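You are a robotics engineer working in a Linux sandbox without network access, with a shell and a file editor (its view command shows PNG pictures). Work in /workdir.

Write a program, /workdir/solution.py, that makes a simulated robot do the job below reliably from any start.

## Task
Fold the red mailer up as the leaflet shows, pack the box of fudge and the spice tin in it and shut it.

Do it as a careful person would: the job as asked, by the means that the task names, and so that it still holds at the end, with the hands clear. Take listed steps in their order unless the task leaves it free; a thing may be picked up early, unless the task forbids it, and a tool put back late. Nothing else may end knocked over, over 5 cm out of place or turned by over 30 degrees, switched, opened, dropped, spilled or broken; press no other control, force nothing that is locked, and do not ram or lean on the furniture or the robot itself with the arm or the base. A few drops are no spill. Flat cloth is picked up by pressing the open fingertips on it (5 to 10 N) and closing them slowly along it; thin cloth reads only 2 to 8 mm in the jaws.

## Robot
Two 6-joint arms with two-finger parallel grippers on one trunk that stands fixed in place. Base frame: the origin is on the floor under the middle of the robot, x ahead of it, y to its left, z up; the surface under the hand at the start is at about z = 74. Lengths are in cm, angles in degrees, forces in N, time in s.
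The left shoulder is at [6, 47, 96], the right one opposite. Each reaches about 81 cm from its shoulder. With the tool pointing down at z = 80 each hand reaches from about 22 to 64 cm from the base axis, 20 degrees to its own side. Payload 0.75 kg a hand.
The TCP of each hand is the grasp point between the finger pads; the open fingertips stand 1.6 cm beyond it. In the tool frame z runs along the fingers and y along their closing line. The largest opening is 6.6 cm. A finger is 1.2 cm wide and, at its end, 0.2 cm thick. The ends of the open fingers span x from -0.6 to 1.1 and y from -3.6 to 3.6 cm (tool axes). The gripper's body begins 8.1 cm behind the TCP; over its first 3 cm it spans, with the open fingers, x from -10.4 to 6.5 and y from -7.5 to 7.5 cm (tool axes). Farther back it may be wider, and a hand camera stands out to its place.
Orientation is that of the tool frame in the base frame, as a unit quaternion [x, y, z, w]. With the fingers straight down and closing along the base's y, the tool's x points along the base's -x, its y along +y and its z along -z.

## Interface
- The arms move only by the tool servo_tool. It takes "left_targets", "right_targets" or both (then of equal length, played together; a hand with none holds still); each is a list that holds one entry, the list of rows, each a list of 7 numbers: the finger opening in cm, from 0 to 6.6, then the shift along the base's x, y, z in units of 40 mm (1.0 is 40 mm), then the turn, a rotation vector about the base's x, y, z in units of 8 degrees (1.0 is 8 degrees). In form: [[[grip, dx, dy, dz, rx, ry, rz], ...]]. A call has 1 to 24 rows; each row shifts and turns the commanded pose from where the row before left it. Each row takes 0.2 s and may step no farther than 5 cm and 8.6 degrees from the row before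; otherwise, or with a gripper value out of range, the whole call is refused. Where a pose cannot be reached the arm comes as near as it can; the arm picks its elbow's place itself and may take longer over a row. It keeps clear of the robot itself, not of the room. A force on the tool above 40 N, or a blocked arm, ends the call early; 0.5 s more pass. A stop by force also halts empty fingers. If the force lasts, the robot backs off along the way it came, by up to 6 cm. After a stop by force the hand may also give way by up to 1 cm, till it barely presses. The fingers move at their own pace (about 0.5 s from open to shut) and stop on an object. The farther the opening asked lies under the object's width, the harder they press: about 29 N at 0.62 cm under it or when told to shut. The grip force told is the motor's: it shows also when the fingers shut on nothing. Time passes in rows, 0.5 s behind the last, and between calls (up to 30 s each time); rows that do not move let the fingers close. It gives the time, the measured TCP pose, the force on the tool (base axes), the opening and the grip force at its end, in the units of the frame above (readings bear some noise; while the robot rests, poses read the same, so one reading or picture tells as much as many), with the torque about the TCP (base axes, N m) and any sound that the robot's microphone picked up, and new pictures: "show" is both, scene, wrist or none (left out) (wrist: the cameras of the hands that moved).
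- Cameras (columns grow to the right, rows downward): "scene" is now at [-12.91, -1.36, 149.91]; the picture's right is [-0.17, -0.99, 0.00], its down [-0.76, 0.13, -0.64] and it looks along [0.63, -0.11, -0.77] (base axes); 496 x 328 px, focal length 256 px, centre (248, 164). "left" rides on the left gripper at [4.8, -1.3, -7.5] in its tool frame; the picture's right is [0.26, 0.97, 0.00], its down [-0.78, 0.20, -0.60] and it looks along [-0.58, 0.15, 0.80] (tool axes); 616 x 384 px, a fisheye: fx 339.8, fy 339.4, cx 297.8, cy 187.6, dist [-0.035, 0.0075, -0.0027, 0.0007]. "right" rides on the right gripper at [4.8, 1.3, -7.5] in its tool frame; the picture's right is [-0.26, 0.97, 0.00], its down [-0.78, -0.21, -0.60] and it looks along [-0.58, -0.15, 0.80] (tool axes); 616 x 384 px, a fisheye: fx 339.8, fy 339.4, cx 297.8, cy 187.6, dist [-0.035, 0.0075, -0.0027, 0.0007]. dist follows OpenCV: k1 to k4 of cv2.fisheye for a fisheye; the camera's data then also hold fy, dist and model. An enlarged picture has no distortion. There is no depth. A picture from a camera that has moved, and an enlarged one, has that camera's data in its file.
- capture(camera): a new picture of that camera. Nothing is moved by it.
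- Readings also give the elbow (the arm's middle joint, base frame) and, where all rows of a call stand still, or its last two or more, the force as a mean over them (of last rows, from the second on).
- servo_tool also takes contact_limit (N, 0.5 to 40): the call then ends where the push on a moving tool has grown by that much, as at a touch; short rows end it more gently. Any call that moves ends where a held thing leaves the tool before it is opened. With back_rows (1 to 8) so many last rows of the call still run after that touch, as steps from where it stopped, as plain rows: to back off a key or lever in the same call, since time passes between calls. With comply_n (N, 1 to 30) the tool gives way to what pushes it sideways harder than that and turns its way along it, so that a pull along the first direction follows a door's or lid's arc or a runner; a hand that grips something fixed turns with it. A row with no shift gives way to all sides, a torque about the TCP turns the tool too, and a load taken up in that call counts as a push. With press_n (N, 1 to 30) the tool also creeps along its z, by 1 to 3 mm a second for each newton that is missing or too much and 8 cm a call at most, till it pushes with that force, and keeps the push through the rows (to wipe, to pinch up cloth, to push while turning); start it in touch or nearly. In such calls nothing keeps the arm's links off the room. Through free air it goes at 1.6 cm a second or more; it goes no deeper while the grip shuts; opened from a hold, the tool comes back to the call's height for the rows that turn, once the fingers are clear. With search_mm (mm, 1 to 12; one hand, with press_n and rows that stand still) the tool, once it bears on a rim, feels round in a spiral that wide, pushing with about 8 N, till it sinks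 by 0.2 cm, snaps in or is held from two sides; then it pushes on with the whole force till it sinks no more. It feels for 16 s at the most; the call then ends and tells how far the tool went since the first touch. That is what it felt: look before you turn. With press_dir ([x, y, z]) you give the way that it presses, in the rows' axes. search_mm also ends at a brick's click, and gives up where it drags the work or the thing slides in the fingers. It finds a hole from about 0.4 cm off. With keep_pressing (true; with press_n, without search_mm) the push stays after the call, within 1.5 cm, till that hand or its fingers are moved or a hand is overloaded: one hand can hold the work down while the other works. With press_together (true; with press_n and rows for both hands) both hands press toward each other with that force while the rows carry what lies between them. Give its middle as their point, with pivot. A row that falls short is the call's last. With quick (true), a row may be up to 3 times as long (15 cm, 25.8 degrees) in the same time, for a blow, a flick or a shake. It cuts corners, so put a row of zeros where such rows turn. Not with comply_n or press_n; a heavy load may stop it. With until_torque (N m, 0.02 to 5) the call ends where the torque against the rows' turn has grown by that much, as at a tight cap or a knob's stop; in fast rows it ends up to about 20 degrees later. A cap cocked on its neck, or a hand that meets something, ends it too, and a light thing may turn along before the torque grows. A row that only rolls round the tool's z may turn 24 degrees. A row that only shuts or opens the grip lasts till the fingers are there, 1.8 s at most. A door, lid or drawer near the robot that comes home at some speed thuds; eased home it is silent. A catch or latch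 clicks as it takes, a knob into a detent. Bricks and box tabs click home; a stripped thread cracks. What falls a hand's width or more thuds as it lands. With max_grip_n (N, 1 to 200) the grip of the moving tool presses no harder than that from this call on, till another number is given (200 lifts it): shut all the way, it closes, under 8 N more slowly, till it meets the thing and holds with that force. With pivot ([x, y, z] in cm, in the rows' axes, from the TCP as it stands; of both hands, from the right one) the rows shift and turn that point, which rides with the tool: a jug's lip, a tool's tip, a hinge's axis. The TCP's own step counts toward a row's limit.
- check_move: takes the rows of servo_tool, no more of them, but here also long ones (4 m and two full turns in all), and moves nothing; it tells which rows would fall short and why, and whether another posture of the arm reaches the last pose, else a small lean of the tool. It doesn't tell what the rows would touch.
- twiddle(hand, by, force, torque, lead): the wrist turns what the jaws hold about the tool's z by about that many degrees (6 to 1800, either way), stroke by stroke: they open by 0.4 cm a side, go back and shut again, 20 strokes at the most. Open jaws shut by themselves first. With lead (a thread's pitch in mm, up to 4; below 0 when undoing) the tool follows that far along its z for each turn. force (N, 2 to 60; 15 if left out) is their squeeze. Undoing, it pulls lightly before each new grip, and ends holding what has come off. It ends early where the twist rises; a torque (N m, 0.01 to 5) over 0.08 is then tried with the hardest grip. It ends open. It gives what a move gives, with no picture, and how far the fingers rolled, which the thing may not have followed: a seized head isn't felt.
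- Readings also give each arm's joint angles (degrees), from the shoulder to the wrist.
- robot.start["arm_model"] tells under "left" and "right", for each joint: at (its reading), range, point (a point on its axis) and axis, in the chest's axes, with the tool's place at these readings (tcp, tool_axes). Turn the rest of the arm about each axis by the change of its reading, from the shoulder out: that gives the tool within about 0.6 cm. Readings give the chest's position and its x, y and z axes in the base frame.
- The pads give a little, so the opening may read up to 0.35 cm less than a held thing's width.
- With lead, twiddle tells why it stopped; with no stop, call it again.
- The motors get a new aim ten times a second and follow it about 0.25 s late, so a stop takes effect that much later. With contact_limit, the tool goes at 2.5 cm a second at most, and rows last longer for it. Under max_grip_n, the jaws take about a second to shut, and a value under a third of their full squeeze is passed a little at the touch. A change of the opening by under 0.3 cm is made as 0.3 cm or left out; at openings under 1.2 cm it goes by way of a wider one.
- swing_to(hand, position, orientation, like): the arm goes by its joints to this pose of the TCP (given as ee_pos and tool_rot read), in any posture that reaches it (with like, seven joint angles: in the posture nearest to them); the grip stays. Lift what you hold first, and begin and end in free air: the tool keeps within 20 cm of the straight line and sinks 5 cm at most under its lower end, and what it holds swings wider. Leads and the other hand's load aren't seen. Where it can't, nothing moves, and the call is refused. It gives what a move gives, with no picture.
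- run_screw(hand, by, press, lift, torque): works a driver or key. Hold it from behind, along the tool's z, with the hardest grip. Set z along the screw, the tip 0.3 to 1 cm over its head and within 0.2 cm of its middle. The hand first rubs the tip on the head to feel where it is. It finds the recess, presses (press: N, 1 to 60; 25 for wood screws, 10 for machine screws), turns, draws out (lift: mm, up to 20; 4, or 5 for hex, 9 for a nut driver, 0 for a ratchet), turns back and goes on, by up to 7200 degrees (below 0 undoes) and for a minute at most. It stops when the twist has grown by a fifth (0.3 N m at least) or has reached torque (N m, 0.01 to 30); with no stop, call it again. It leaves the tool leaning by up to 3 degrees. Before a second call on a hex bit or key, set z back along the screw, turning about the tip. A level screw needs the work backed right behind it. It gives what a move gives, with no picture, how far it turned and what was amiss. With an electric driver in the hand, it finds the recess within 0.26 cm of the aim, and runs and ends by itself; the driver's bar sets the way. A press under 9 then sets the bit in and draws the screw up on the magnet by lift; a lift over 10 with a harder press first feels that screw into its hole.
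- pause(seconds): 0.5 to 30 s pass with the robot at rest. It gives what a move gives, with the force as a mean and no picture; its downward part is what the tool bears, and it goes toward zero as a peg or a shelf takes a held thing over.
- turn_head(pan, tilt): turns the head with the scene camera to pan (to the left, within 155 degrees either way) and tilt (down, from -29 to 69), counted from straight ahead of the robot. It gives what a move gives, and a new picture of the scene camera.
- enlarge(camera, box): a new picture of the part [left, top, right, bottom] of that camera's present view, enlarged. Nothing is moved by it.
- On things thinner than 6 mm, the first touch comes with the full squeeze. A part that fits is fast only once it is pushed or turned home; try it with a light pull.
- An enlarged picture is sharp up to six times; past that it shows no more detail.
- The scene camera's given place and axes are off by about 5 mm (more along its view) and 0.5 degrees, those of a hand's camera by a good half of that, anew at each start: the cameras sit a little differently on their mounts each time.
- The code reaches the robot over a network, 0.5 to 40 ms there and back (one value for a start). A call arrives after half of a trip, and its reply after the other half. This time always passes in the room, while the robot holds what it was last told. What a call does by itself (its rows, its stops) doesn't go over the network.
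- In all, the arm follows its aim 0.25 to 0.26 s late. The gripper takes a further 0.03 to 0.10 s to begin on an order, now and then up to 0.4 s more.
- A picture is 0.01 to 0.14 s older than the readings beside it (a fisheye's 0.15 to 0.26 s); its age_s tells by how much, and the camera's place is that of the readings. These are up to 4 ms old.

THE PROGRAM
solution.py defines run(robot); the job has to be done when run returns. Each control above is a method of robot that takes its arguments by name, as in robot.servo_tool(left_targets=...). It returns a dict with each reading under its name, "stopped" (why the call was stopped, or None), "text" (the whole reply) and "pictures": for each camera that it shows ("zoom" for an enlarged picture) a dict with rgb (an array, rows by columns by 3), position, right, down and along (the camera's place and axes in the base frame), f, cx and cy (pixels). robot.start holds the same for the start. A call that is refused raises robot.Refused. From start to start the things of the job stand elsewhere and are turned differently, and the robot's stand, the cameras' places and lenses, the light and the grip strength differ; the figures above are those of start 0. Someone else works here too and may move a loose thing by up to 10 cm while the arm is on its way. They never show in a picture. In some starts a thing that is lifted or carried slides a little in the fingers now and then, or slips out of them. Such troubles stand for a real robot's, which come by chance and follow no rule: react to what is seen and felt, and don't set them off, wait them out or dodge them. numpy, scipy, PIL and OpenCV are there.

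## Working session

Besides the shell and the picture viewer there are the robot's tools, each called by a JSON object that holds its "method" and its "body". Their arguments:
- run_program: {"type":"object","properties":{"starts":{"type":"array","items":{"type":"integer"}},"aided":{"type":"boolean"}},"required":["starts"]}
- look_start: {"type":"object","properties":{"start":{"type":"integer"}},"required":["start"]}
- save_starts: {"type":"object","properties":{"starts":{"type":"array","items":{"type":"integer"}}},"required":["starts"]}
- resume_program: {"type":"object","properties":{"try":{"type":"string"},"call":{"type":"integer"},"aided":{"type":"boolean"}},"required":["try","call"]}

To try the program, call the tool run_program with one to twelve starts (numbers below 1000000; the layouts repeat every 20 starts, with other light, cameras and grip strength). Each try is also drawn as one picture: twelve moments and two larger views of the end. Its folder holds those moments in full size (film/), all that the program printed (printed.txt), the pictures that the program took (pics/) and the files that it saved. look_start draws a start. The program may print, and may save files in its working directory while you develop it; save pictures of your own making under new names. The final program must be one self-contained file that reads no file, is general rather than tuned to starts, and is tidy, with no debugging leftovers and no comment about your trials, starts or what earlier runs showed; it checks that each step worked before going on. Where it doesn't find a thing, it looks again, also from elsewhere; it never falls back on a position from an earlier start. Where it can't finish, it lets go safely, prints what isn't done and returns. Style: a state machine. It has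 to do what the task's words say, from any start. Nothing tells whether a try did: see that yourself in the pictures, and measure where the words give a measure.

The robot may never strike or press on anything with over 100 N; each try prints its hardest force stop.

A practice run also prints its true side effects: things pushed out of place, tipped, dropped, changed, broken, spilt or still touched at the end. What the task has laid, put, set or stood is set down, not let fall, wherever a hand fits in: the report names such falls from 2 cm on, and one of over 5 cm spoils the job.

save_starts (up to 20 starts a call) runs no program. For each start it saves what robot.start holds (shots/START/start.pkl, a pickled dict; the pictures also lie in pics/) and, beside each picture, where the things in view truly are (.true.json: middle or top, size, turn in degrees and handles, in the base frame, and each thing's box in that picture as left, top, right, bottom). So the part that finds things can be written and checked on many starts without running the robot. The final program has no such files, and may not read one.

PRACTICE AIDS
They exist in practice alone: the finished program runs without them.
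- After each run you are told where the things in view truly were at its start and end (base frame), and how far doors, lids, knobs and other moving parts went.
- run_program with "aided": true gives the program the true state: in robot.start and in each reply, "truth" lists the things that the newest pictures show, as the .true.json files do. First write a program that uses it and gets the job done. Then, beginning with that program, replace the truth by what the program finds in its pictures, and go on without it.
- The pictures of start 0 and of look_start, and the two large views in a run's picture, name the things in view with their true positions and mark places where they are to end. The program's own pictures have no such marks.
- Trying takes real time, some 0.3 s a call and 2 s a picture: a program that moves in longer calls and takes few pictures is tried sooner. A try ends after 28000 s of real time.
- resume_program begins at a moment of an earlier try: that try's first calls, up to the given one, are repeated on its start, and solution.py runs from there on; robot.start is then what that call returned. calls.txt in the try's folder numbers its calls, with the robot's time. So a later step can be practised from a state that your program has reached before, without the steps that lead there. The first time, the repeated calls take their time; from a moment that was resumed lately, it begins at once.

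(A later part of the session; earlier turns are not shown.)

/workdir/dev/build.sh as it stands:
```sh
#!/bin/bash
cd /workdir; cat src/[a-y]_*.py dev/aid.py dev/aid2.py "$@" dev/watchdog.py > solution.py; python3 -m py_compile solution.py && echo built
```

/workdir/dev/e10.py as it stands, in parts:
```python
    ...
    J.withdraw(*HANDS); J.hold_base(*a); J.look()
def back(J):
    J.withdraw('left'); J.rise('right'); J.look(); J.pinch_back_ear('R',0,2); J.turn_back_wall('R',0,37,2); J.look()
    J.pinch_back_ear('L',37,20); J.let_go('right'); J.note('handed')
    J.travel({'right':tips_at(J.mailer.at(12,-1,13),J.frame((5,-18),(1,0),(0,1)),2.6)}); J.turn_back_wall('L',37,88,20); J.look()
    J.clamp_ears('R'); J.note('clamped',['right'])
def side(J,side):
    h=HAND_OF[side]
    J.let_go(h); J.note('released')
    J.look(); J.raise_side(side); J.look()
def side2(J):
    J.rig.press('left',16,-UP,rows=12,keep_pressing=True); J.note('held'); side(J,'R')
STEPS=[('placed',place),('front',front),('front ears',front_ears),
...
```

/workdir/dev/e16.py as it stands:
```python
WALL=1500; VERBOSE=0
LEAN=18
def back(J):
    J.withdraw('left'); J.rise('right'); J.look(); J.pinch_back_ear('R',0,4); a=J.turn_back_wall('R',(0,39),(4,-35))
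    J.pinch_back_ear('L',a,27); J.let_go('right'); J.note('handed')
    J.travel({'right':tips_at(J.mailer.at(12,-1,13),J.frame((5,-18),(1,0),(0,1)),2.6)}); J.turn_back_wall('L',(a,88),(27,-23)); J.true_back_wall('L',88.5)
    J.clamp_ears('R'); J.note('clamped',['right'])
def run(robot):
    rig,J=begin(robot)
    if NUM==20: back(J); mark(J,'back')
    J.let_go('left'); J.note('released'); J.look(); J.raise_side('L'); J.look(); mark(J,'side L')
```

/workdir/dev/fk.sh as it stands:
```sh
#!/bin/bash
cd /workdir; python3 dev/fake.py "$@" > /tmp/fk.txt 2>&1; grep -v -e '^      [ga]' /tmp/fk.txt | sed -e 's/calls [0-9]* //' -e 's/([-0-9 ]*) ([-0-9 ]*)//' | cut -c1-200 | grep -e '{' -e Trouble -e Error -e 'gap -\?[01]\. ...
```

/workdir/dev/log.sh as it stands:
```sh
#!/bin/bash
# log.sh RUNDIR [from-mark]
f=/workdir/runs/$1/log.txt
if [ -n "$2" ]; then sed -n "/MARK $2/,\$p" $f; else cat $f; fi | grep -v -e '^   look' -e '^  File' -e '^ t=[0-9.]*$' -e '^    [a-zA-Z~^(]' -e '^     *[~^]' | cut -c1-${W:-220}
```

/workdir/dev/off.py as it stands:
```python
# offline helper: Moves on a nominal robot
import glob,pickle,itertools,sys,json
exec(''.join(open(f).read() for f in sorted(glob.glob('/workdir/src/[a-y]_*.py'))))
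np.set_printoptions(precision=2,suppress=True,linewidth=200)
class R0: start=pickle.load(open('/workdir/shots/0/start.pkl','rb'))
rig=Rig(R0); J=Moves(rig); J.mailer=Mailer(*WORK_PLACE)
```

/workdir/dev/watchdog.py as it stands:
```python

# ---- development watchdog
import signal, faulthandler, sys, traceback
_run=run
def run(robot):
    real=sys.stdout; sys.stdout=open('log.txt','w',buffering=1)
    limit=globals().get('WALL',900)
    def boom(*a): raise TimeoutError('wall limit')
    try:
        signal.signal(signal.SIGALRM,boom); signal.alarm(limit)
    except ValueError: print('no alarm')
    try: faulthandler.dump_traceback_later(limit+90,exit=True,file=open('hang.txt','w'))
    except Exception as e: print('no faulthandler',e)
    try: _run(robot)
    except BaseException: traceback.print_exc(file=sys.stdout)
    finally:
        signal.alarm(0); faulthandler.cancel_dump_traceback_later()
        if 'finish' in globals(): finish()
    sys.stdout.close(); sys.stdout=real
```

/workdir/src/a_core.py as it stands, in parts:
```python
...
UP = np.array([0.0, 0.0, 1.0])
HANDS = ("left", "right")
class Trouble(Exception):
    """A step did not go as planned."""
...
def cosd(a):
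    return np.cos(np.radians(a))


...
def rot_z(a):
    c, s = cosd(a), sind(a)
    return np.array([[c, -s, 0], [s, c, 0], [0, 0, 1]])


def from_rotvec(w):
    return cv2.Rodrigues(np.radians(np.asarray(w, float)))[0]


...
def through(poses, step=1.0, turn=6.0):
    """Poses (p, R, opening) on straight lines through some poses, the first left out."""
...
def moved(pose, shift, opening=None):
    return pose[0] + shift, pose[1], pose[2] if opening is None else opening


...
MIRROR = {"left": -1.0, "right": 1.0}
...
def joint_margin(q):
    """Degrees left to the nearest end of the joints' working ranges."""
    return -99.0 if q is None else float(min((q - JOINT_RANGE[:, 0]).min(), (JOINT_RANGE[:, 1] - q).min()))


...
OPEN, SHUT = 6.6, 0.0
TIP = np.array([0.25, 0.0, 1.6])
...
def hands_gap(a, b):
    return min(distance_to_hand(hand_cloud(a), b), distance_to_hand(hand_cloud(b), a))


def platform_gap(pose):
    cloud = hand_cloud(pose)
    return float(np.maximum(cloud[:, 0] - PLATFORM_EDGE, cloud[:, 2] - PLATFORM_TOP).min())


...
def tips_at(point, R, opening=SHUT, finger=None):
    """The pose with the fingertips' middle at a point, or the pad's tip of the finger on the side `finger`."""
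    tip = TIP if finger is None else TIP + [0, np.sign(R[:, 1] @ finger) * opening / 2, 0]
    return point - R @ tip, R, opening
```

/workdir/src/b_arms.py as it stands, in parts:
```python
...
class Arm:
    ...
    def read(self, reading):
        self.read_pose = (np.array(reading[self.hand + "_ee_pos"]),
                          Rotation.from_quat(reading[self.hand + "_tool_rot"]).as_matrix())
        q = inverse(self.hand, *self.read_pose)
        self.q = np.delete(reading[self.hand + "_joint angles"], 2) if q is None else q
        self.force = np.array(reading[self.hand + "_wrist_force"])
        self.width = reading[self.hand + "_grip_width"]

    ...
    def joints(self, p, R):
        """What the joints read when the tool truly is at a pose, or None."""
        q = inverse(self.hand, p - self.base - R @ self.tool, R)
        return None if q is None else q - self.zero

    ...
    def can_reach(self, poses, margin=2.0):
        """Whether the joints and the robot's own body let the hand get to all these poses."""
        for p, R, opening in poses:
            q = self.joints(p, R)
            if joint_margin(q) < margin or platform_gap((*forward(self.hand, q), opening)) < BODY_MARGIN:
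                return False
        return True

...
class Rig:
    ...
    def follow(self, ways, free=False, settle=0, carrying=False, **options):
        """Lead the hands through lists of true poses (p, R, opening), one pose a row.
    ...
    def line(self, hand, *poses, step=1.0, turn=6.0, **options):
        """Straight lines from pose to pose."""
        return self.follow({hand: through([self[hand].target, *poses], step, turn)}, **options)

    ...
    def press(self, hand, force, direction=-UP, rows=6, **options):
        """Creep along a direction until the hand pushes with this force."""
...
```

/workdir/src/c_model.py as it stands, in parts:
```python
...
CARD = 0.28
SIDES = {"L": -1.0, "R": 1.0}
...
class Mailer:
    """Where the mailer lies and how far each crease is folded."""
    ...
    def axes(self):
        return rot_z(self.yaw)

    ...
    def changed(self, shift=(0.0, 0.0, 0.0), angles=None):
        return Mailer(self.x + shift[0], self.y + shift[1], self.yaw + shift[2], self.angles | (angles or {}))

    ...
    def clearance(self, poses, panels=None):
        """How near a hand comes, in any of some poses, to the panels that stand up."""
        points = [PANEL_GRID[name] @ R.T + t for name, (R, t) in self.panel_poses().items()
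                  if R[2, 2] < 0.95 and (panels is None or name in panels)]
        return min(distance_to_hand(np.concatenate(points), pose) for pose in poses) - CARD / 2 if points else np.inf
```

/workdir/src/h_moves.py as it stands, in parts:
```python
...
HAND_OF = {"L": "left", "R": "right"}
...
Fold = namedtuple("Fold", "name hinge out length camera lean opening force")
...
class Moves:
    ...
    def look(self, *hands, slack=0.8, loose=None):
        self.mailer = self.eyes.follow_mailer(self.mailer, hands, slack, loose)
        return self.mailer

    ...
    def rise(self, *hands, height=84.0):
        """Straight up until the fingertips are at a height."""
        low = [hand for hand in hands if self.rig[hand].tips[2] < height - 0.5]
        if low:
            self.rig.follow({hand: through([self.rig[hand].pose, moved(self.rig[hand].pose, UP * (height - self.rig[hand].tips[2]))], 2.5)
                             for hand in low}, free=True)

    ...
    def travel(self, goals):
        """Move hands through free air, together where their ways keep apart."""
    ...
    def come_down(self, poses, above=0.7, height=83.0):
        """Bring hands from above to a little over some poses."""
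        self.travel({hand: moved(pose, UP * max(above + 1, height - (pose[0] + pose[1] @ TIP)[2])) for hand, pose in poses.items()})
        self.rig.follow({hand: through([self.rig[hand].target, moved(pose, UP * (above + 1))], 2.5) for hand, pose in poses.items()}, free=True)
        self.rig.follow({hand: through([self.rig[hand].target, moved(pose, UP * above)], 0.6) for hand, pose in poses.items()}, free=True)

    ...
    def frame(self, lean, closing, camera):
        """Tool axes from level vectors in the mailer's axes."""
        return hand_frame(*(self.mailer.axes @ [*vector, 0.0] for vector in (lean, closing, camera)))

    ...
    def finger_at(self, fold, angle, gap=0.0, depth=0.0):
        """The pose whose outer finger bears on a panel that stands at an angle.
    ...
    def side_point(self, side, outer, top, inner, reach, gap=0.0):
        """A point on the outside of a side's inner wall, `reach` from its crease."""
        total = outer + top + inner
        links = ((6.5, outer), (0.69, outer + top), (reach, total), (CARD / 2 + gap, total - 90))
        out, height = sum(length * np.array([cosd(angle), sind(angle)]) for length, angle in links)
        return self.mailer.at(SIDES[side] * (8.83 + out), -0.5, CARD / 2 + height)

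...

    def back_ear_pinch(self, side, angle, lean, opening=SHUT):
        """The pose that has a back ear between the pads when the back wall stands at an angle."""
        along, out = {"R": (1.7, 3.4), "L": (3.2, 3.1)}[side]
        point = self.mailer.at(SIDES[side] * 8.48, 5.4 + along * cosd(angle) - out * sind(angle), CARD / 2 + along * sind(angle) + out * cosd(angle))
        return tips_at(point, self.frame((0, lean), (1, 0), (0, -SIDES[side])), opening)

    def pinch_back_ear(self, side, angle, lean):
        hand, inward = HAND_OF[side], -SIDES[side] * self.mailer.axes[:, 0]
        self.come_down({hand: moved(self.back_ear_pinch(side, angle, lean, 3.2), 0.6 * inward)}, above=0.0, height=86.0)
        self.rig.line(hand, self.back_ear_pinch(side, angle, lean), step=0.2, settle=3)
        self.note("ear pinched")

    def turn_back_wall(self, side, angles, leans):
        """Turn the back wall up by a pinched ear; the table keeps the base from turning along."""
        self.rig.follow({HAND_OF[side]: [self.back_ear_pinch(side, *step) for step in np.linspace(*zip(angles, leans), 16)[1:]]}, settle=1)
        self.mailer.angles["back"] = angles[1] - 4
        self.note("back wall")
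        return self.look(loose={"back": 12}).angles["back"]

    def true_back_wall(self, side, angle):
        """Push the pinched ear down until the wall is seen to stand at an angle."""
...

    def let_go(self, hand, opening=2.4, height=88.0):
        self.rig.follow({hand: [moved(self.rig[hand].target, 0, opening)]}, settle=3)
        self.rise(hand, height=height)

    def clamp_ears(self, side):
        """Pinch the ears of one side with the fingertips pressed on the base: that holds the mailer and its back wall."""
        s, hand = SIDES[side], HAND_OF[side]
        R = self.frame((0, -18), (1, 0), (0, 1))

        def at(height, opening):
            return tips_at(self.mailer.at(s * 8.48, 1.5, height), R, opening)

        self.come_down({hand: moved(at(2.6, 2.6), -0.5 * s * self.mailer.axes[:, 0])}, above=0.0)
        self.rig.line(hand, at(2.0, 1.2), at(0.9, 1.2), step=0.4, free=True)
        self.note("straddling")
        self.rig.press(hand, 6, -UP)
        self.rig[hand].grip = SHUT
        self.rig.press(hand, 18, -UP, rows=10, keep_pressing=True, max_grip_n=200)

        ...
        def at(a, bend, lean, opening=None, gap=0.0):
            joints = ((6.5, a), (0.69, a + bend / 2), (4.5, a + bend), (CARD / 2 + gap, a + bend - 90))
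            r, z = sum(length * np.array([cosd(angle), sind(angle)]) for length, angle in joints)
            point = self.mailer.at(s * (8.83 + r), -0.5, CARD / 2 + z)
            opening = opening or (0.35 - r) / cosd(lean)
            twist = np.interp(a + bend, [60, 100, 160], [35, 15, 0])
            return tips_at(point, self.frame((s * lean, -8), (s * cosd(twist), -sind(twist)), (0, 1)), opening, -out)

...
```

```bash
cd /workdir && python3 - <<'E'
s=open('src/h_moves.py').read()
a=s.index("    def turn_back_wall"); b=s.index("    def let_go")
s=s[:a]+'''    def turn_back_wall(self, side, goal, within):
        """Turn the back wall up by a pinched ear until it is seen at an angle; the table keeps the base from turning along."""
        hand, m = HAND_OF[side], self.mailer
        (p, R, _), hinge, turned = self.rig[hand].target, m.at(0, 5.4, CARD / 2), 0.0
        for _ in range(4):
            lack = goal - self.mailer.angles["back"]
            if abs(lack) < within:
                return
            turns = [from_rotvec(a * m.axes[:, 0]) for a in np.linspace(turned, turned + lack, 2 + int(abs(lack) / 3))[1:]]
            self.rig.follow({hand: [(hinge + turn @ (p - hinge), turn @ R, SHUT) for turn in turns]}, settle=1)
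            turned += lack
            self.mailer.angles["back"] = goal - 2
            self.note("back wall")
            self.look(loose={"back": 12})
        raise Trouble("could not raise the back wall")

'''+s[b:]
open('src/h_moves.py','w').write(s)
s=open('dev/e16.py').read()
s=s.replace("a=J.turn_back_wall('R',(0,39),(4,-35))","J.turn_back_wall('R',39,9)").replace("J.pinch_back_ear('L',a,27)","J.pinch_back_ear('L',J.mailer.angles['back'],30)").replace("J.turn_back_wall('L',(a,88),(27,-23)); J.true_back_wall('L',88.5)","J.turn_back_wall('L',88.5,1.5)")
open('dev/e16.py','w').write(s)
E
dev/build.sh dev/e16.py
```

```text
built
```

{"method": "resume_program", "body": {"try": "028_start20", "call": 273, "aided": true}}

```text
start 20: the program ran to its end; ended at 480 s after 98 calls; force stops 0; side effects: gift mailer is still touched; gift mailer right back ear is still touched; picture: runs/035_start20/film.png
truly, at the start (base frame, cm): red mailer middle [37.1, 13.8, 74.1], turned -60.0 degrees; box of fudge middle [46.4, -17.6, 74.9], turned 20.0 degrees; red mailer inside top [37.4, 14.0, 74.3], turned -60.0 degrees; spice tin middle [61.3, -19.2, 74.9], turned -130.0 degrees; red mailer front wall middle [29.6, 9.5, 74.1], turned to 0.0 degrees (shut 90.0, open 0.0); red mailer left front ear middle [24.3, 19.0, 74.1], turned to -0.0 degrees (shut 90.0, open 0.0); red mailer left outer wall middle [31.0, 24.3, 74.1], turned to -0.0 degrees (shut 90.0, open 0.0); red mailer left wall top middle [29.3, 27.4, 74.1], turned to 0.0 degrees (shut 90.0, open 0.0); red mailer back wall middle [44.6, 18.1, 74.1], turned to -0.0 degrees (shut 90.0, open 0.0); red mailer left back ear middle [39.0, 27.4, 74.1], turned to 0.0 degrees (shut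 90.0, open 0.0); red mailer left inner wall middle [27.5, 30.4, 74.1], turned to 0.0 degrees (shut 90.0, open 0.0); red mailer right front ear middle [35.1, 0.1, 74.1], turned to -0.0 degrees (shut 90.0, open 0.0); red mailer right outer wall middle [43.1, 3.3, 74.1], turned to -0.0 degrees (shut 90.0, open 0.0); red mailer right back ear middle [49.9, 8.6, 74.1], turned to 0.0 degrees (shut 90.0, open 0.0); red mailer right wall top middle [44.9, 0.2, 74.1], turned to 0.0 degrees (shut 90.0, open 0.0); red mailer lid middle [51.9, 22.3, 74.1], turned to -0.0 degrees (shut 90.0, open 0.0)
truly, at the end (base frame, cm): red mailer middle [31.9, 5.1, 74.2], turned -87.0 degrees; box of fudge middle [46.4, -17.6, 74.9], turned 20.0 degrees; red mailer inside top [32.3, 5.2, 74.3], turned -87.0 degrees; spice tin middle [61.3, -19.2, 74.9], turned -130.0 degrees; red mailer right back ear middle [35.4, -3.1, 77.3], turned to 90.8 degrees (shut 90.0, open 0.0); red mailer right outer wall middle [32.5, -6.9, 74.2], turned to 0.2 degrees (shut 90.0, open 0.0); red mailer right front ear middle [28.3, -3.6, 77.8], turned to 87.8 degrees (shut 90.0, open 0.0); red mailer right wall top middle [32.7, -10.5, 74.2], turned to -0.0 degrees (shut 90.0, open 0.0); red mailer left lid wing middle [36.9, 15.5, 85.9], turned to 0.1 degrees (shut 90.0, open 0.0); red mailer left inner wall middle [31.4, 16.1, 82.2], turned to 50.5 degrees (shut 90.0, open 0.0); red mailer back wall middle [37.3, 5.4, 77.4], turned to 89.6 degrees (shut 90.0, open 0.0); red mailer right inner wall middle [32.9, -14.0, 74.2], turned to 0.0 degrees (shut 90.0, open 0.0); red mailer front wall middle [25.5, 4.8, 77.2], turned to 72.1 degrees (shut 90.0, open 0.0); red mailer right lid wing middle [37.9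, -4.7, 85.9], turned to 0.0 degrees (shut 90.0, open 0.0); red mailer left wall top middle [31.3, 18.2, 79.5], turned to 30.9 degrees (shut 90.0, open 0.0); red mailer tuck flap middle [37.5, 5.4, 94.0], turned to -0.0 degrees (shut 90.0, open 0.0)
truly, parts that move: red mailer front wall turns from 90 (shut) to 0 (open) degrees: 0 at the start, 0 to 84.6 on the way, 72.1 at the end; red mailer left front ear turns from 90 (shut) to 0 (open) degrees: -0 at the start, -0 to 101.8 on the way, 86.6 at the end; red mailer left outer wall turns from 90 (shut) to 0 (open) degrees: -0 at the start, -0 to 90.7 on the way, 50.5 at the end; red mailer left wall top turns from 90 (shut) to 0 (open) degrees: 0 at the start, -0.6 to 58.7 on the way, 30.9 at the end; red mailer back wall turns from 90 (shut) to 0 (open) degrees: -0 at the start, -0 to 89.7 on the way, 89.6 at the end; red mailer left back ear turns from 90 (shut) to 0 (open) degrees: 0 at the start, 0 to 100 on the way, 98.2 at the end; red mailer left inner wall turns from 90 (shut) to 0 (open) degrees: 0 at the start, 0 to 86.4 on the way, 50.5 at the end; red mailer right front ear turns from 90 (shut) to 0 (open) degrees: -0 at the start, -0 to 103.3 on the way, 87.8 at the end
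```

```bash
cd /workdir; W=300 dev/log.sh 035_start20 | grep -v "^      risen"
```

```text
ear pinched t=368.8 | l (30.56 31.91 19.59) e(-0.17 0.17 0.00) F(2 -0 -1) g3.20 | r (41.01 -3.90 3.20) e(0.06 0.01 -0.34) F(1 3 -0) g0.20 || M=(33.5, 5.1, 74.2, -89.0, 0) | back ear L 99.8 | back ear R 89.7 | front 84.6 | front ear L 101.6 | front ear R 103.2
back wall t=372.5 | r (38.75 -3.96 3.64) e(0.31 0.01 -0.21) F(3 4 1) g0.20 || M=(32.3, 5.1, 74.1, -89.0, 0) | back 19.8
back wall t=374.9 | r (37.65 -3.96 3.69) e(0.34 0.02 0.28) F(2 1 5) g0.20 || M=(32.1, 5.1, 74.1, -89.0, 0) | back 35.3 | front 73.4 | front ear R 90.6
ear pinched t=388.9 | l (38.55 13.30 3.99) e(-0.08 0.19 -0.53) F(5 -4 1) g0.20 || M=(32.1, 5.0, 74.2, -89.0, 0) | back ear L 90.3 | front ear R 88.8
handed t=392.2 | r (37.75 -3.97 13.51) e(0.00 0.00 0.00) F(-0 -1 -2) g2.41 || M=(32.1, 5.0, 74.2, -89.0, 1) | back 34.4 | front ear R 87.8
back wall t=403.6 | l (34.88 13.11 3.42) e(0.12 0.04 0.05) F(-0 1 6) g0.20 | r (31.47 -7.45 13.17) e(0.01 -0.05 0.04) F(2 2 -0) g2.69 || M=(31.8, 5.1, 74.1, -89.0, 0) | back 88.9 | front 72.1
straddling t=409.0 | r (33.72 -4.38 0.65) e(0.00 0.00 0.00) F(-2 -2 3) g1.16 | back ear R 88.1
clamped t=414.1 | r (33.79 -3.84 0.60) e(0.00 0.00 0.00) F(-8 -8 20) g0.20 || M=(31.8, 5.0, 74.1, -89.0, 0) | back 89.6 | back ear R 90.3
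#### MARK back t 415.1 call 312
released t=418.4 | l (34.77 13.15 13.73) e(0.00 0.00 0.00) F(1 0 -2) g2.41 | r (33.86 -3.74 0.59) e(0.07 0.10 -0.01) F(-5 -7 18) g0.20 || M=(31.8, 5.1, 74.1, -88.0, 0)
lifted t=437.0 | l (30.92 22.74 4.93) e(0.00 0.00 0.00) F(-3 10 4) g4.79 | r (34.03 -3.78 0.57) e(0.24 0.06 -0.03) F(-4 -6 17) g0.20 || M=(31.8, 5.0, 74.1, -87.0, 0) | inner L 29.7 | top L 13.3
let go t=438.8 | l (30.77 26.19 5.43) e(0.00 0.00 0.00) F(2 -2 -1) g4.62 || M=(31.8, 5.1, 74.2, -87.0, 0) | inner L 9.7 | top L -0.6
lifted t=451.1 | l (30.89 23.06 4.13) e(0.00 0.00 0.00) F(-1 4 -1) g4.66 || M=(31.8, 5.1, 74.1, -87.0, 0) | inner L 28.2 | top L 11.9
raised t=453.6 | l (31.35 18.77 8.42) e(0.08 -0.06 -0.06) F(1 1 -2) g4.62 || M=(31.9, 5.1, 74.2, -87.0, 0) | inner L 33.6 | outer L 27.3 | top L 14.3
raised t=456.4 | l (31.30 14.14 10.51) e(0.06 -0.13 -0.16) F(-1 4 1) g4.62 || M=(31.9, 5.1, 74.1, -87.0, 0) | inner L 24.9 | outer L 63.8 | top L 8.6
raised t=459.8 | l (31.58 9.46 9.91) e(0.13 0.10 -0.16) F(-1 6 1) g4.11 || M=(31.9, 5.1, 74.2, -87.0, 0) | back ear L 98.8 | inner L 31.1 | outer L 90.7 | top L 20.3
top t=461.7 | l (31.67 8.11 8.20) e(0.13 -0.42 0.10) F(2 -2 3) g1.94 | r (34.13 -3.71 0.59) e(0.34 0.13 -0.01) F(-3 -6 18) g0.20 || M=(31.9, 5.1, 74.1, -87.0, 0) | back ear L 100.0 | inner L 32.2 | outer L 89.2 | top L 56.7
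top t=463.5 | l (31.74 8.09 6.01) e(0.19 -0.37 0.09) F(1 0 4) g1.22 | front ear L 98.9 | inner L 56.9 | outer L 90.6 | top L 58.7
top t=465.2 | l (31.62 8.58 4.21) e(0.10 -0.65 0.43) F(0 -3 7) g1.19 | front ear L 94.7 | inner L 84.2 | top L 53.1
held t=475.7 | l (31.60 8.73 4.02) e(0.08 -0.51 0.25) F(0 -3 9) g1.16 | back ear L 98.2 | front ear L 88.8 | inner L 86.4 | outer L 88.3
side raised t=479.2 | l (31.40 14.92 15.97) e(0.00 0.00 0.00) F(1 0 -2) g4.35 || M=(31.9, 5.1, 74.2, -87.0, 0) | inner L 50.5 | top L 30.9
#### MARK side L t 480.3 call 371
```

```bash
cd /workdir && cat > /tmp/t.py <<'E'
exec(open('/workdir/dev/off.py').read())
A={'front':88,'front ear L':101,'front ear R':101,'back ear L':99,'back ear R':90}
res=[]
for spot in [(u,v) for u in (-4,-3,-2,-1,0) for v in (-1,0.5,2,3.3)]:
  for lean in [(a,b) for a in (-14,-20,-26,-32) for b in (-10,0,6)]:
    for closing,cam in (((1,0),(0,1)),((1,0),(0,-1)),((0,1),(1,0)),((0,1),(-1,0)),((1,1),(1,-1)),((1,-1),(1,1))):
      worst=[]
      for cx in (33,35):
        J.mailer=Mailer(cx,5,-90,A)
        H=tips_at(J.mailer.at(*spot,CARD),J.frame(lean,closing,cam))
        if not rig['left'].can_reach([H,moved(H,9*UP)],6): break
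      else:
        R=[J.back_ear_pinch('R',a,4-a,0.3) for a in (0,20,39)]+[J.back_ear_pinch('R',0,4,3.2)]
        g=min(hands_gap(H,p) for p in R)
        if g<1.2: continue
        c=min(J.mailer.changed(angles={'back':b}).clearance([H,moved(H,3*UP)]) for b in (0,40))
        E=[J.finger_at(Fold('x',(8.48,7.2),(1,0),4.97,(0,-1),(13,0),3.2,8),a,0,1.3) for a in (0,60,100,140,171)]
        if c>0.6: res.append((round(min(g,2*c),1),round(g,1),round(c,1),round(min(hands_gap(H,p) for p in E),1),spot,lean,closing,cam))
for r in sorted(res,key=lambda r:-(min(r[0],2.5)+0.3*r[4][0]+0.2*min(r[3],1.5)-0.02*abs(r[5][0])))[:12]: print(r)
print()
J.mailer=Mailer(36.8,5.5,-90)
H=tips_at(J.mailer.at(4.5,3.3,CARD),J.frame((28,0),(0,1),(-1,0)))
F=Fold('front',(-2.8,-5.4),(0,-1),6.5,(1,0),(-10,-7),OPEN,9)
for a in (130,142,150,154):
    p=J.finger_at(F,a,0,1.3); print(a,round(hands_gap(H,p),1),round(J.mailer.changed(angles={'front':a}).clearance([H]),1),(p[0]+p[1]@(TIP+[0,3.3,0]))[2]-74,(p[0]+p[1]@(TIP-[0,3.3,0]))[2]-74, joint_margin(rig['left'].joints(*p[:2])))
E
python3 /tmp/t.py
```

```text
130 2.7 2.1 4.213421369574803 5.001398965556831 28.769105177607713
142 2.3 1.1 3.451761177198364 4.239738773180392 29.691133899520196
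150 2.0 0.7 2.861243556529814 3.649221152511842 30.025875182012427
154 1.8 0.6 2.5453611297850927 3.3333387257671205 29.47912207710784
```

```bash
cd /workdir && python3 - <<'E'
s=open('/tmp/t.py').read()
s=s[:s.index("print()\n")]
s=s.replace("if g<1.2: continue","if g<0.5: continue").replace("if c>0.6:","if c>0.0:").replace("(-4,-3,-2,-1,0)","(-5,-4,-3,-2,-1)").replace("(-14,-20,-26,-32)","(-6,-12,-18,-24)").replace("(-1,0.5,2,3.3)","(-1.5,0,1.5,3)").replace("(33,35)","(34.5,)").replace("-(min(r[0],2.5)+0.3*r[4][0]","-(min(r[0],2.5)+0.1*r[4][0]")
open('/tmp/t.py','w').write(s)
E
time python3 /tmp/t.py
```

```text
(0.7, 0.8, 0.3, 2.4, (-2, 0), (-24, 0), (0, 1), (1, 0))
(0.8, 0.8, 0.4, 1.0, (-2, 1.5), (-24, 0), (0, 1), (1, 0))
(0.5, 0.8, 0.3, 2.6, (-2, -1.5), (-24, 0), (0, 1), (1, 0))
(0.7, 0.7, 0.7, -0.3, (-2, 1.5), (-24, 0), (1, -1), (1, 1))
(0.8, 0.8, 0.7, -1.0, (-2, 1.5), (-24, 0), (1, 1), (1, -1))
(0.8, 0.8, 0.5, -1.1, (-3, 1.5), (-18, 0), (1, 1), (1, -1))
(0.7, 0.7, 0.4, -0.6, (-3, 0), (-18, 6), (1, 1), (1, -1))
(0.6, 1.7, 0.3, 0.4, (-3, 1.5), (-24, 0), (1, -1), (1, 1))
(0.7, 0.7, 0.6, -0.8, (-2, 0), (-24, 6), (1, 1), (1, -1))
(0.2, 0.7, 0.1, 2.7, (-3, -1.5), (-18, -10), (0, 1), (1, 0))
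(0.2, 0.7, 0.1, 2.4, (-3, -1.5), (-18, 0), (0, 1), (1, 0))
(0.2, 0.8, 0.1, 2.3, (-3, -1.5), (-18, 6), (0, 1), (1, 0))
real	0m5.247s
user	0m5.388s
sys	0m0.031s
```

```bash
cd /workdir && python3 - <<'E'
s=open('src/h_moves.py').read()
a=s.index("    def back_ear_pinch"); b=s.index("    def let_go")
s=s[:a]+'''    def back_ear_pinch(self, side, spot, lean, opening=SHUT):
        """The pose with a spot of a back ear between the fingertips; spot counts up the wall and away from it."""
        angle = self.mailer.angles["back"]
        along, height = rot_z(angle)[:2, :2] @ spot
        point = self.mailer.at(SIDES[side] * 8.48, 5.4 + along, CARD / 2 + height)
        return tips_at(point, self.frame((0, lean), (1, 0), (0, -SIDES[side])), opening)

    def pinch_back_ears(self, pinches):
        """pinches: for each side, the spot and the hand's lean."""
        poses = {HAND_OF[side]: self.back_ear_pinch(side, *pinch) for side, pinch in pinches.items()}
        self.come_down({hand: moved(pose, -0.6 * MIRROR[hand] * self.mailer.axes[:, 0], 3.2) for hand, pose in poses.items()}, above=0.0, height=84.0)
        self.rig.follow({hand: through([self.rig[hand].target, pose], 0.2) for hand, pose in poses.items()}, settle=3)
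        self.note("ears pinched")

    def turn_back_wall(self, hands, goal, within, limit):
        """Turn the back wall up by pinched ears until it is seen at an angle; the table keeps the base from turning along."""
        m, turned = self.mailer, 0.0
        poses, hinge = {hand: self.rig[hand].target for hand in hands}, m.at(0, 5.4, CARD / 2)
        for _ in range(4):
            lack = goal - self.mailer.angles["back"]
            if abs(lack) < within:
                return
            step = min(lack, limit - turned)
            turns = [from_rotvec(a * m.axes[:, 0]) for a in turned + np.linspace(0, step, 2 + int(abs(step) / 3))[1:]]
            self.rig.follow({hand: [(hinge + turn @ (p - hinge), turn @ R, SHUT) for turn in turns] for hand, (p, R, _) in poses.items()}, settle=1)
            turned += step
            self.mailer.angles["back"] = goal - 2
            self.note("back wall")
            self.look(loose={"back": 12})
        raise Trouble("could not raise the back wall")

    def raise_back_wall(self):
        """Both hands turn the back wall part of the way; the left one takes a new hold and ends the turn."""
        self.pinch_back_ears({"L": ((1.8, 3.2), 15), "R": ((1.8, 3.2), 5)})
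        self.turn_back_wall(HANDS, 37, 8, 38)
        self.let_go("left", height=84.0)
        self.pinch_back_ears({"L": ((3.2, 3.1), 30)})
        self.let_go("right")
        self.travel({"right": tips_at(self.mailer.at(12, -1, 13), self.frame((5, -18), (1, 0), (0, 1)), 2.6)})
        self.turn_back_wall(["left"], 89, 1.3, 64)

'''+s[b:]
a=s.index("        self.rig.press(hand, 6, -UP)\n")
s=s[:a]+'''        self.clamp(hand)

    def clamp(self, hand):
        self.rig.press(hand, 6, -UP)
        self.rig[hand].grip = SHUT
        self.rig.press(hand, 18, -UP, rows=10, keep_pressing=True, max_grip_n=200)

    def roll_side(self, side):
        """Push a creased side upright, roll its inner wall over the ears and pinch it home."""
        s, hand = SIDES[side], HAND_OF[side]
        out = s * self.mailer.axes[:, 0]

        def at(outer, top, inner, reach, lean, opening=None, gap=0.0):
            point = self.side_point(side, outer, top, inner, reach, gap)
            opening = opening or (self.mailer.at(s * 9.1, 0) - point) @ out / cosd(lean)
            return tips_at(point, self.frame((s * lean, -9), (1, 0), (0, 1)), opening, -out)

        start = at(50, 40, 25, 3.0, 18, OPEN, 2.5)
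        self.come_down({hand: start}, above=0.0, height=88.0)
        self.rig.line(hand, *[at(*angles, 3.0, 18, OPEN, 0.3) for angles in ((50, 40, 25), (65, 44, 28), (78, 48, 31), (91, 52, 33))], step=0.5)
        self.note("upright")
        self.rig.line(hand, at(91, 60, 35, 3.0, 18), step=0.4, settle=1)
        self.note("closed in")
        for step in ((80, 42, 3.3, 16), (92, 52, 3.7, 12), (92, 68, 4.1, 6), (90, 82, 4.6, 0)):
            self.rig.line(hand, at(91, *step), step=0.3)
            self.note("down")
        self.rig.line(hand, tips_at(self.mailer.at(s * 8.48, -0.5, 1.2), self.frame((0, -9), (1, 0), (0, 1)), 1.5), step=0.4)
        self.note("deep")
        self.rig.follow({hand: [moved(self.rig[hand].target, 0, SHUT)]}, settle=5, max_grip_n=200)
        self.note("rolled")
        self.rig.follow({hand: [moved(self.rig[hand].target, 0, 3.5)]}, settle=4)
        self.note("opened", [hand])
'''
open('src/h_moves.py','w').write(s)
s=open('dev/e10.py').read()
s=s.replace("142,30)","149,30)").replace("LEAN=18\n","")
a=s.index("def back(J):"); b=s.index("def side(J")
s=s[:a]+'''def back(J):
    J.rise(*HANDS); J.look(); J.raise_back_wall()
    J.clamp_ears('R'); J.note('clamped',['right'])
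'''+s[b:]
s=s.replace("J.rig.press('left',16,-UP,rows=12,keep_pressing=True); J.note('held')","J.rig.line('left',moved(J.rig['left'].target,0,1.6)); J.clamp('left'); J.note('held')")
open('dev/e10.py','w').write(s)
E
cat > /tmp/t.py <<'E'
exec(open('/workdir/dev/off.py').read())
for M in ((33.5,4.2,-87),(32.5,5,-90)):
  J.mailer=Mailer(*M,{'back':88,'front':88})
  for side in 'LR':
    s=SIDES[side];h=HAND_OF[side]; out=s*J.mailer.axes[:,0]
    def at(outer, top, inner, reach, lean, opening=None, gap=0.0):
            point = J.side_point(side, outer, top, inner, reach, gap)
            opening = opening or (J.mailer.at(s * 9.1, 0) - point) @ out / cosd(lean)
            return tips_at(point, J.frame((s * lean, -9), (1, 0), (0, 1)), opening, -out)
    C=tips_at(J.mailer.at(-s*8.48,1.5,0.5),J.frame((0,-18),(1,0),(0,1)))
    P=[at(50,40,25,3,18,OPEN,2.5),at(91,52,33,3,18,OPEN),at(91,60,35,3,18)]+[at(91,*k) for k in ((80, 42, 3.3, 16), (92, 52, 3.7, 12), (92, 68, 4.1, 6), (90, 82, 4.6, 0))]
    print(M,side,[round(p[2],1) for p in P],[round(joint_margin(rig[h].joints(*p[:2]))) for p in P],[round(platform_gap(p),1) for p in P],[round(hands_gap(p,C),1) for p in P],[round(J.mailer.clearance([p],['lid','flap','wing L','wing R','front']),1) for p in P])
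E
python3 /tmp/t.py; dev/build.sh dev/e10.py; dev/fk.sh 0 x 2>&1 | tail -5
```

```text
(33.5, 4.2, -87) L [6.6, 6.6, np.float64(4.2), np.float64(4.1), np.float64(3.4), np.float64(2.6), np.float64(1.8)] [15, 15, 15, 15, 18, 25, 32] [6.2, 4.0, 3.7, 2.3, 1.9, 1.8, 1.8] [14.4, 5.5, 5.4, 4.7, 3.4, 2.3, 1.7] [4.6, 1.1, 1.2, 1.2, 1.2, 1.3, 1.3]
(33.5, 4.2, -87) R [6.6, 6.6, np.float64(4.2), np.float64(4.1), np.float64(3.4), np.float64(2.6), np.float64(1.8)] [21, 23, 24, 24, 28, 28, 25] [6.2, 4.0, 3.7, 3.0, 2.7, 2.7, 2.5] [14.4, 5.5, 5.4, 4.7, 3.4, 2.3, 1.7] [4.6, 1.1, 1.2, 1.2, 1.2, 1.3, 1.3]
(32.5, 5, -90) L [6.6, 6.6, np.float64(4.2), np.float64(4.1), np.float64(3.4), np.float64(2.6), np.float64(1.8)] [8, 14, 15, 14, 17, 23, 30] [6.2, 4.0, 3.7, 2.3, 1.5, 1.4, 1.3] [14.4, 5.5, 5.4, 4.7, 3.4, 2.3, 1.7] [4.6, 1.1, 1.2, 1.2, 1.2, 1.3, 1.3]
(32.5, 5, -90) R [6.6, 6.6, np.float64(4.2), np.float64(4.1), np.float64(3.4), np.float64(2.6), np.float64(1.8)] [19, 23, 23, 24, 28, 27, 24] [6.2, 4.0, 3.7, 2.3, 1.5, 1.4, 1.3] [14.4, 5.5, 5.4, 4.7, 3.4, 2.3, 1.7] [4.6, 1.1, 1.2, 1.2, 1.2, 1.3, 1.3]
built
back ear L t 185.8 gap 1.1 plat 2.4  
ears pinched t 206.0 gap 0.8 plat 2.4  {'l:back ear L': -0.2, 'r:back ear R': -0.2}
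back wall t 209.5 gap 2.0 plat 5.4  {'l:back ear L': -0.2, 'r:back ear R': -0.2}
KeyError: "local variable ''last'' is not defined"
KeyError: "local variable ''last'' is not defined"
```

```bash
cd /workdir; ls; ls src dev; wc -l src/*.py dev/*.py; cat dev/build.sh; cat dev/log.sh
```

```text
__pycache__
dev
geo0.py
pics
runs
shots
solution.py
src
start0
dev:
aid.py
aid2.py
build.sh
cal1.py
cal2.py
cal3.py
cal4.py
e1.py
e10.py
e11.py
e12.py
e13.py
e14.py
e15.py
e16.py
e2.py
e3.py
e4.py
e5.py
e6.py
e7.py
e8.py
e9.py
fake.py
fit1.py
fit2.py
fit3.py
fk.sh
gr.py
kin.py
lib0.py
log.sh
model.py
mont.py
off.py
plat.pkl
rect.py
state
top.py
views.py
watchdog.py

src:
a_core.py
b_arms.py
c_model.py
d_calib.py
e_eyes.py
h_moves.py
   217 src/a_core.py
   225 src/b_arms.py
   132 src/c_model.py
   189 src/d_calib.py
    61 src/e_eyes.py
   416 src/h_moves.py
    28 dev/aid.py
    42 dev/aid2.py
    48 dev/cal1.py
    46 dev/cal2.py
     9 dev/cal3.py
    11 dev/cal4.py
    28 dev/e1.py
    41 dev/e10.py
     6 dev/e11.py
    23 dev/e12.py
    37 dev/e13.py
    17 dev/e14.py
    37 dev/e15.py
    11 dev/e16.py
    24 dev/e2.py
    20 dev/e3.py
    22 dev/e4.py
    38 dev/e5.py
    31 dev/e6.py
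    35 dev/e7.py
    29 dev/e8.py
    55 dev/e9.py
    67 dev/fake.py
     5 dev/fit1.py
    38 dev/fit2.py
    44 dev/fit3.py
    20 dev/gr.py
    34 dev/kin.py
    83 dev/lib0.py
    62 dev/model.py
    12 dev/mont.py
     6 dev/off.py
    20 dev/rect.py
    17 dev/top.py
    17 dev/views.py
    19 dev/watchdog.py
  2322 total
#!/bin/bash
cd /workdir; cat src/[a-y]_*.py dev/aid.py dev/aid2.py "$@" dev/watchdog.py > solution.py; python3 -m py_compile solution.py && echo built
#!/bin/bash
# log.sh RUNDIR [from-mark]
f=/workdir/runs/$1/log.txt
if [ -n "$2" ]; then sed -n "/MARK $2/,\$p" $f; else cat $f; fi | grep -v -e '^   look' -e '^  File' -e '^ t=[0-9.]*$' -e '^    [a-zA-Z~^(]' -e '^     *[~^]' | cut -c1-${W:-220}
```

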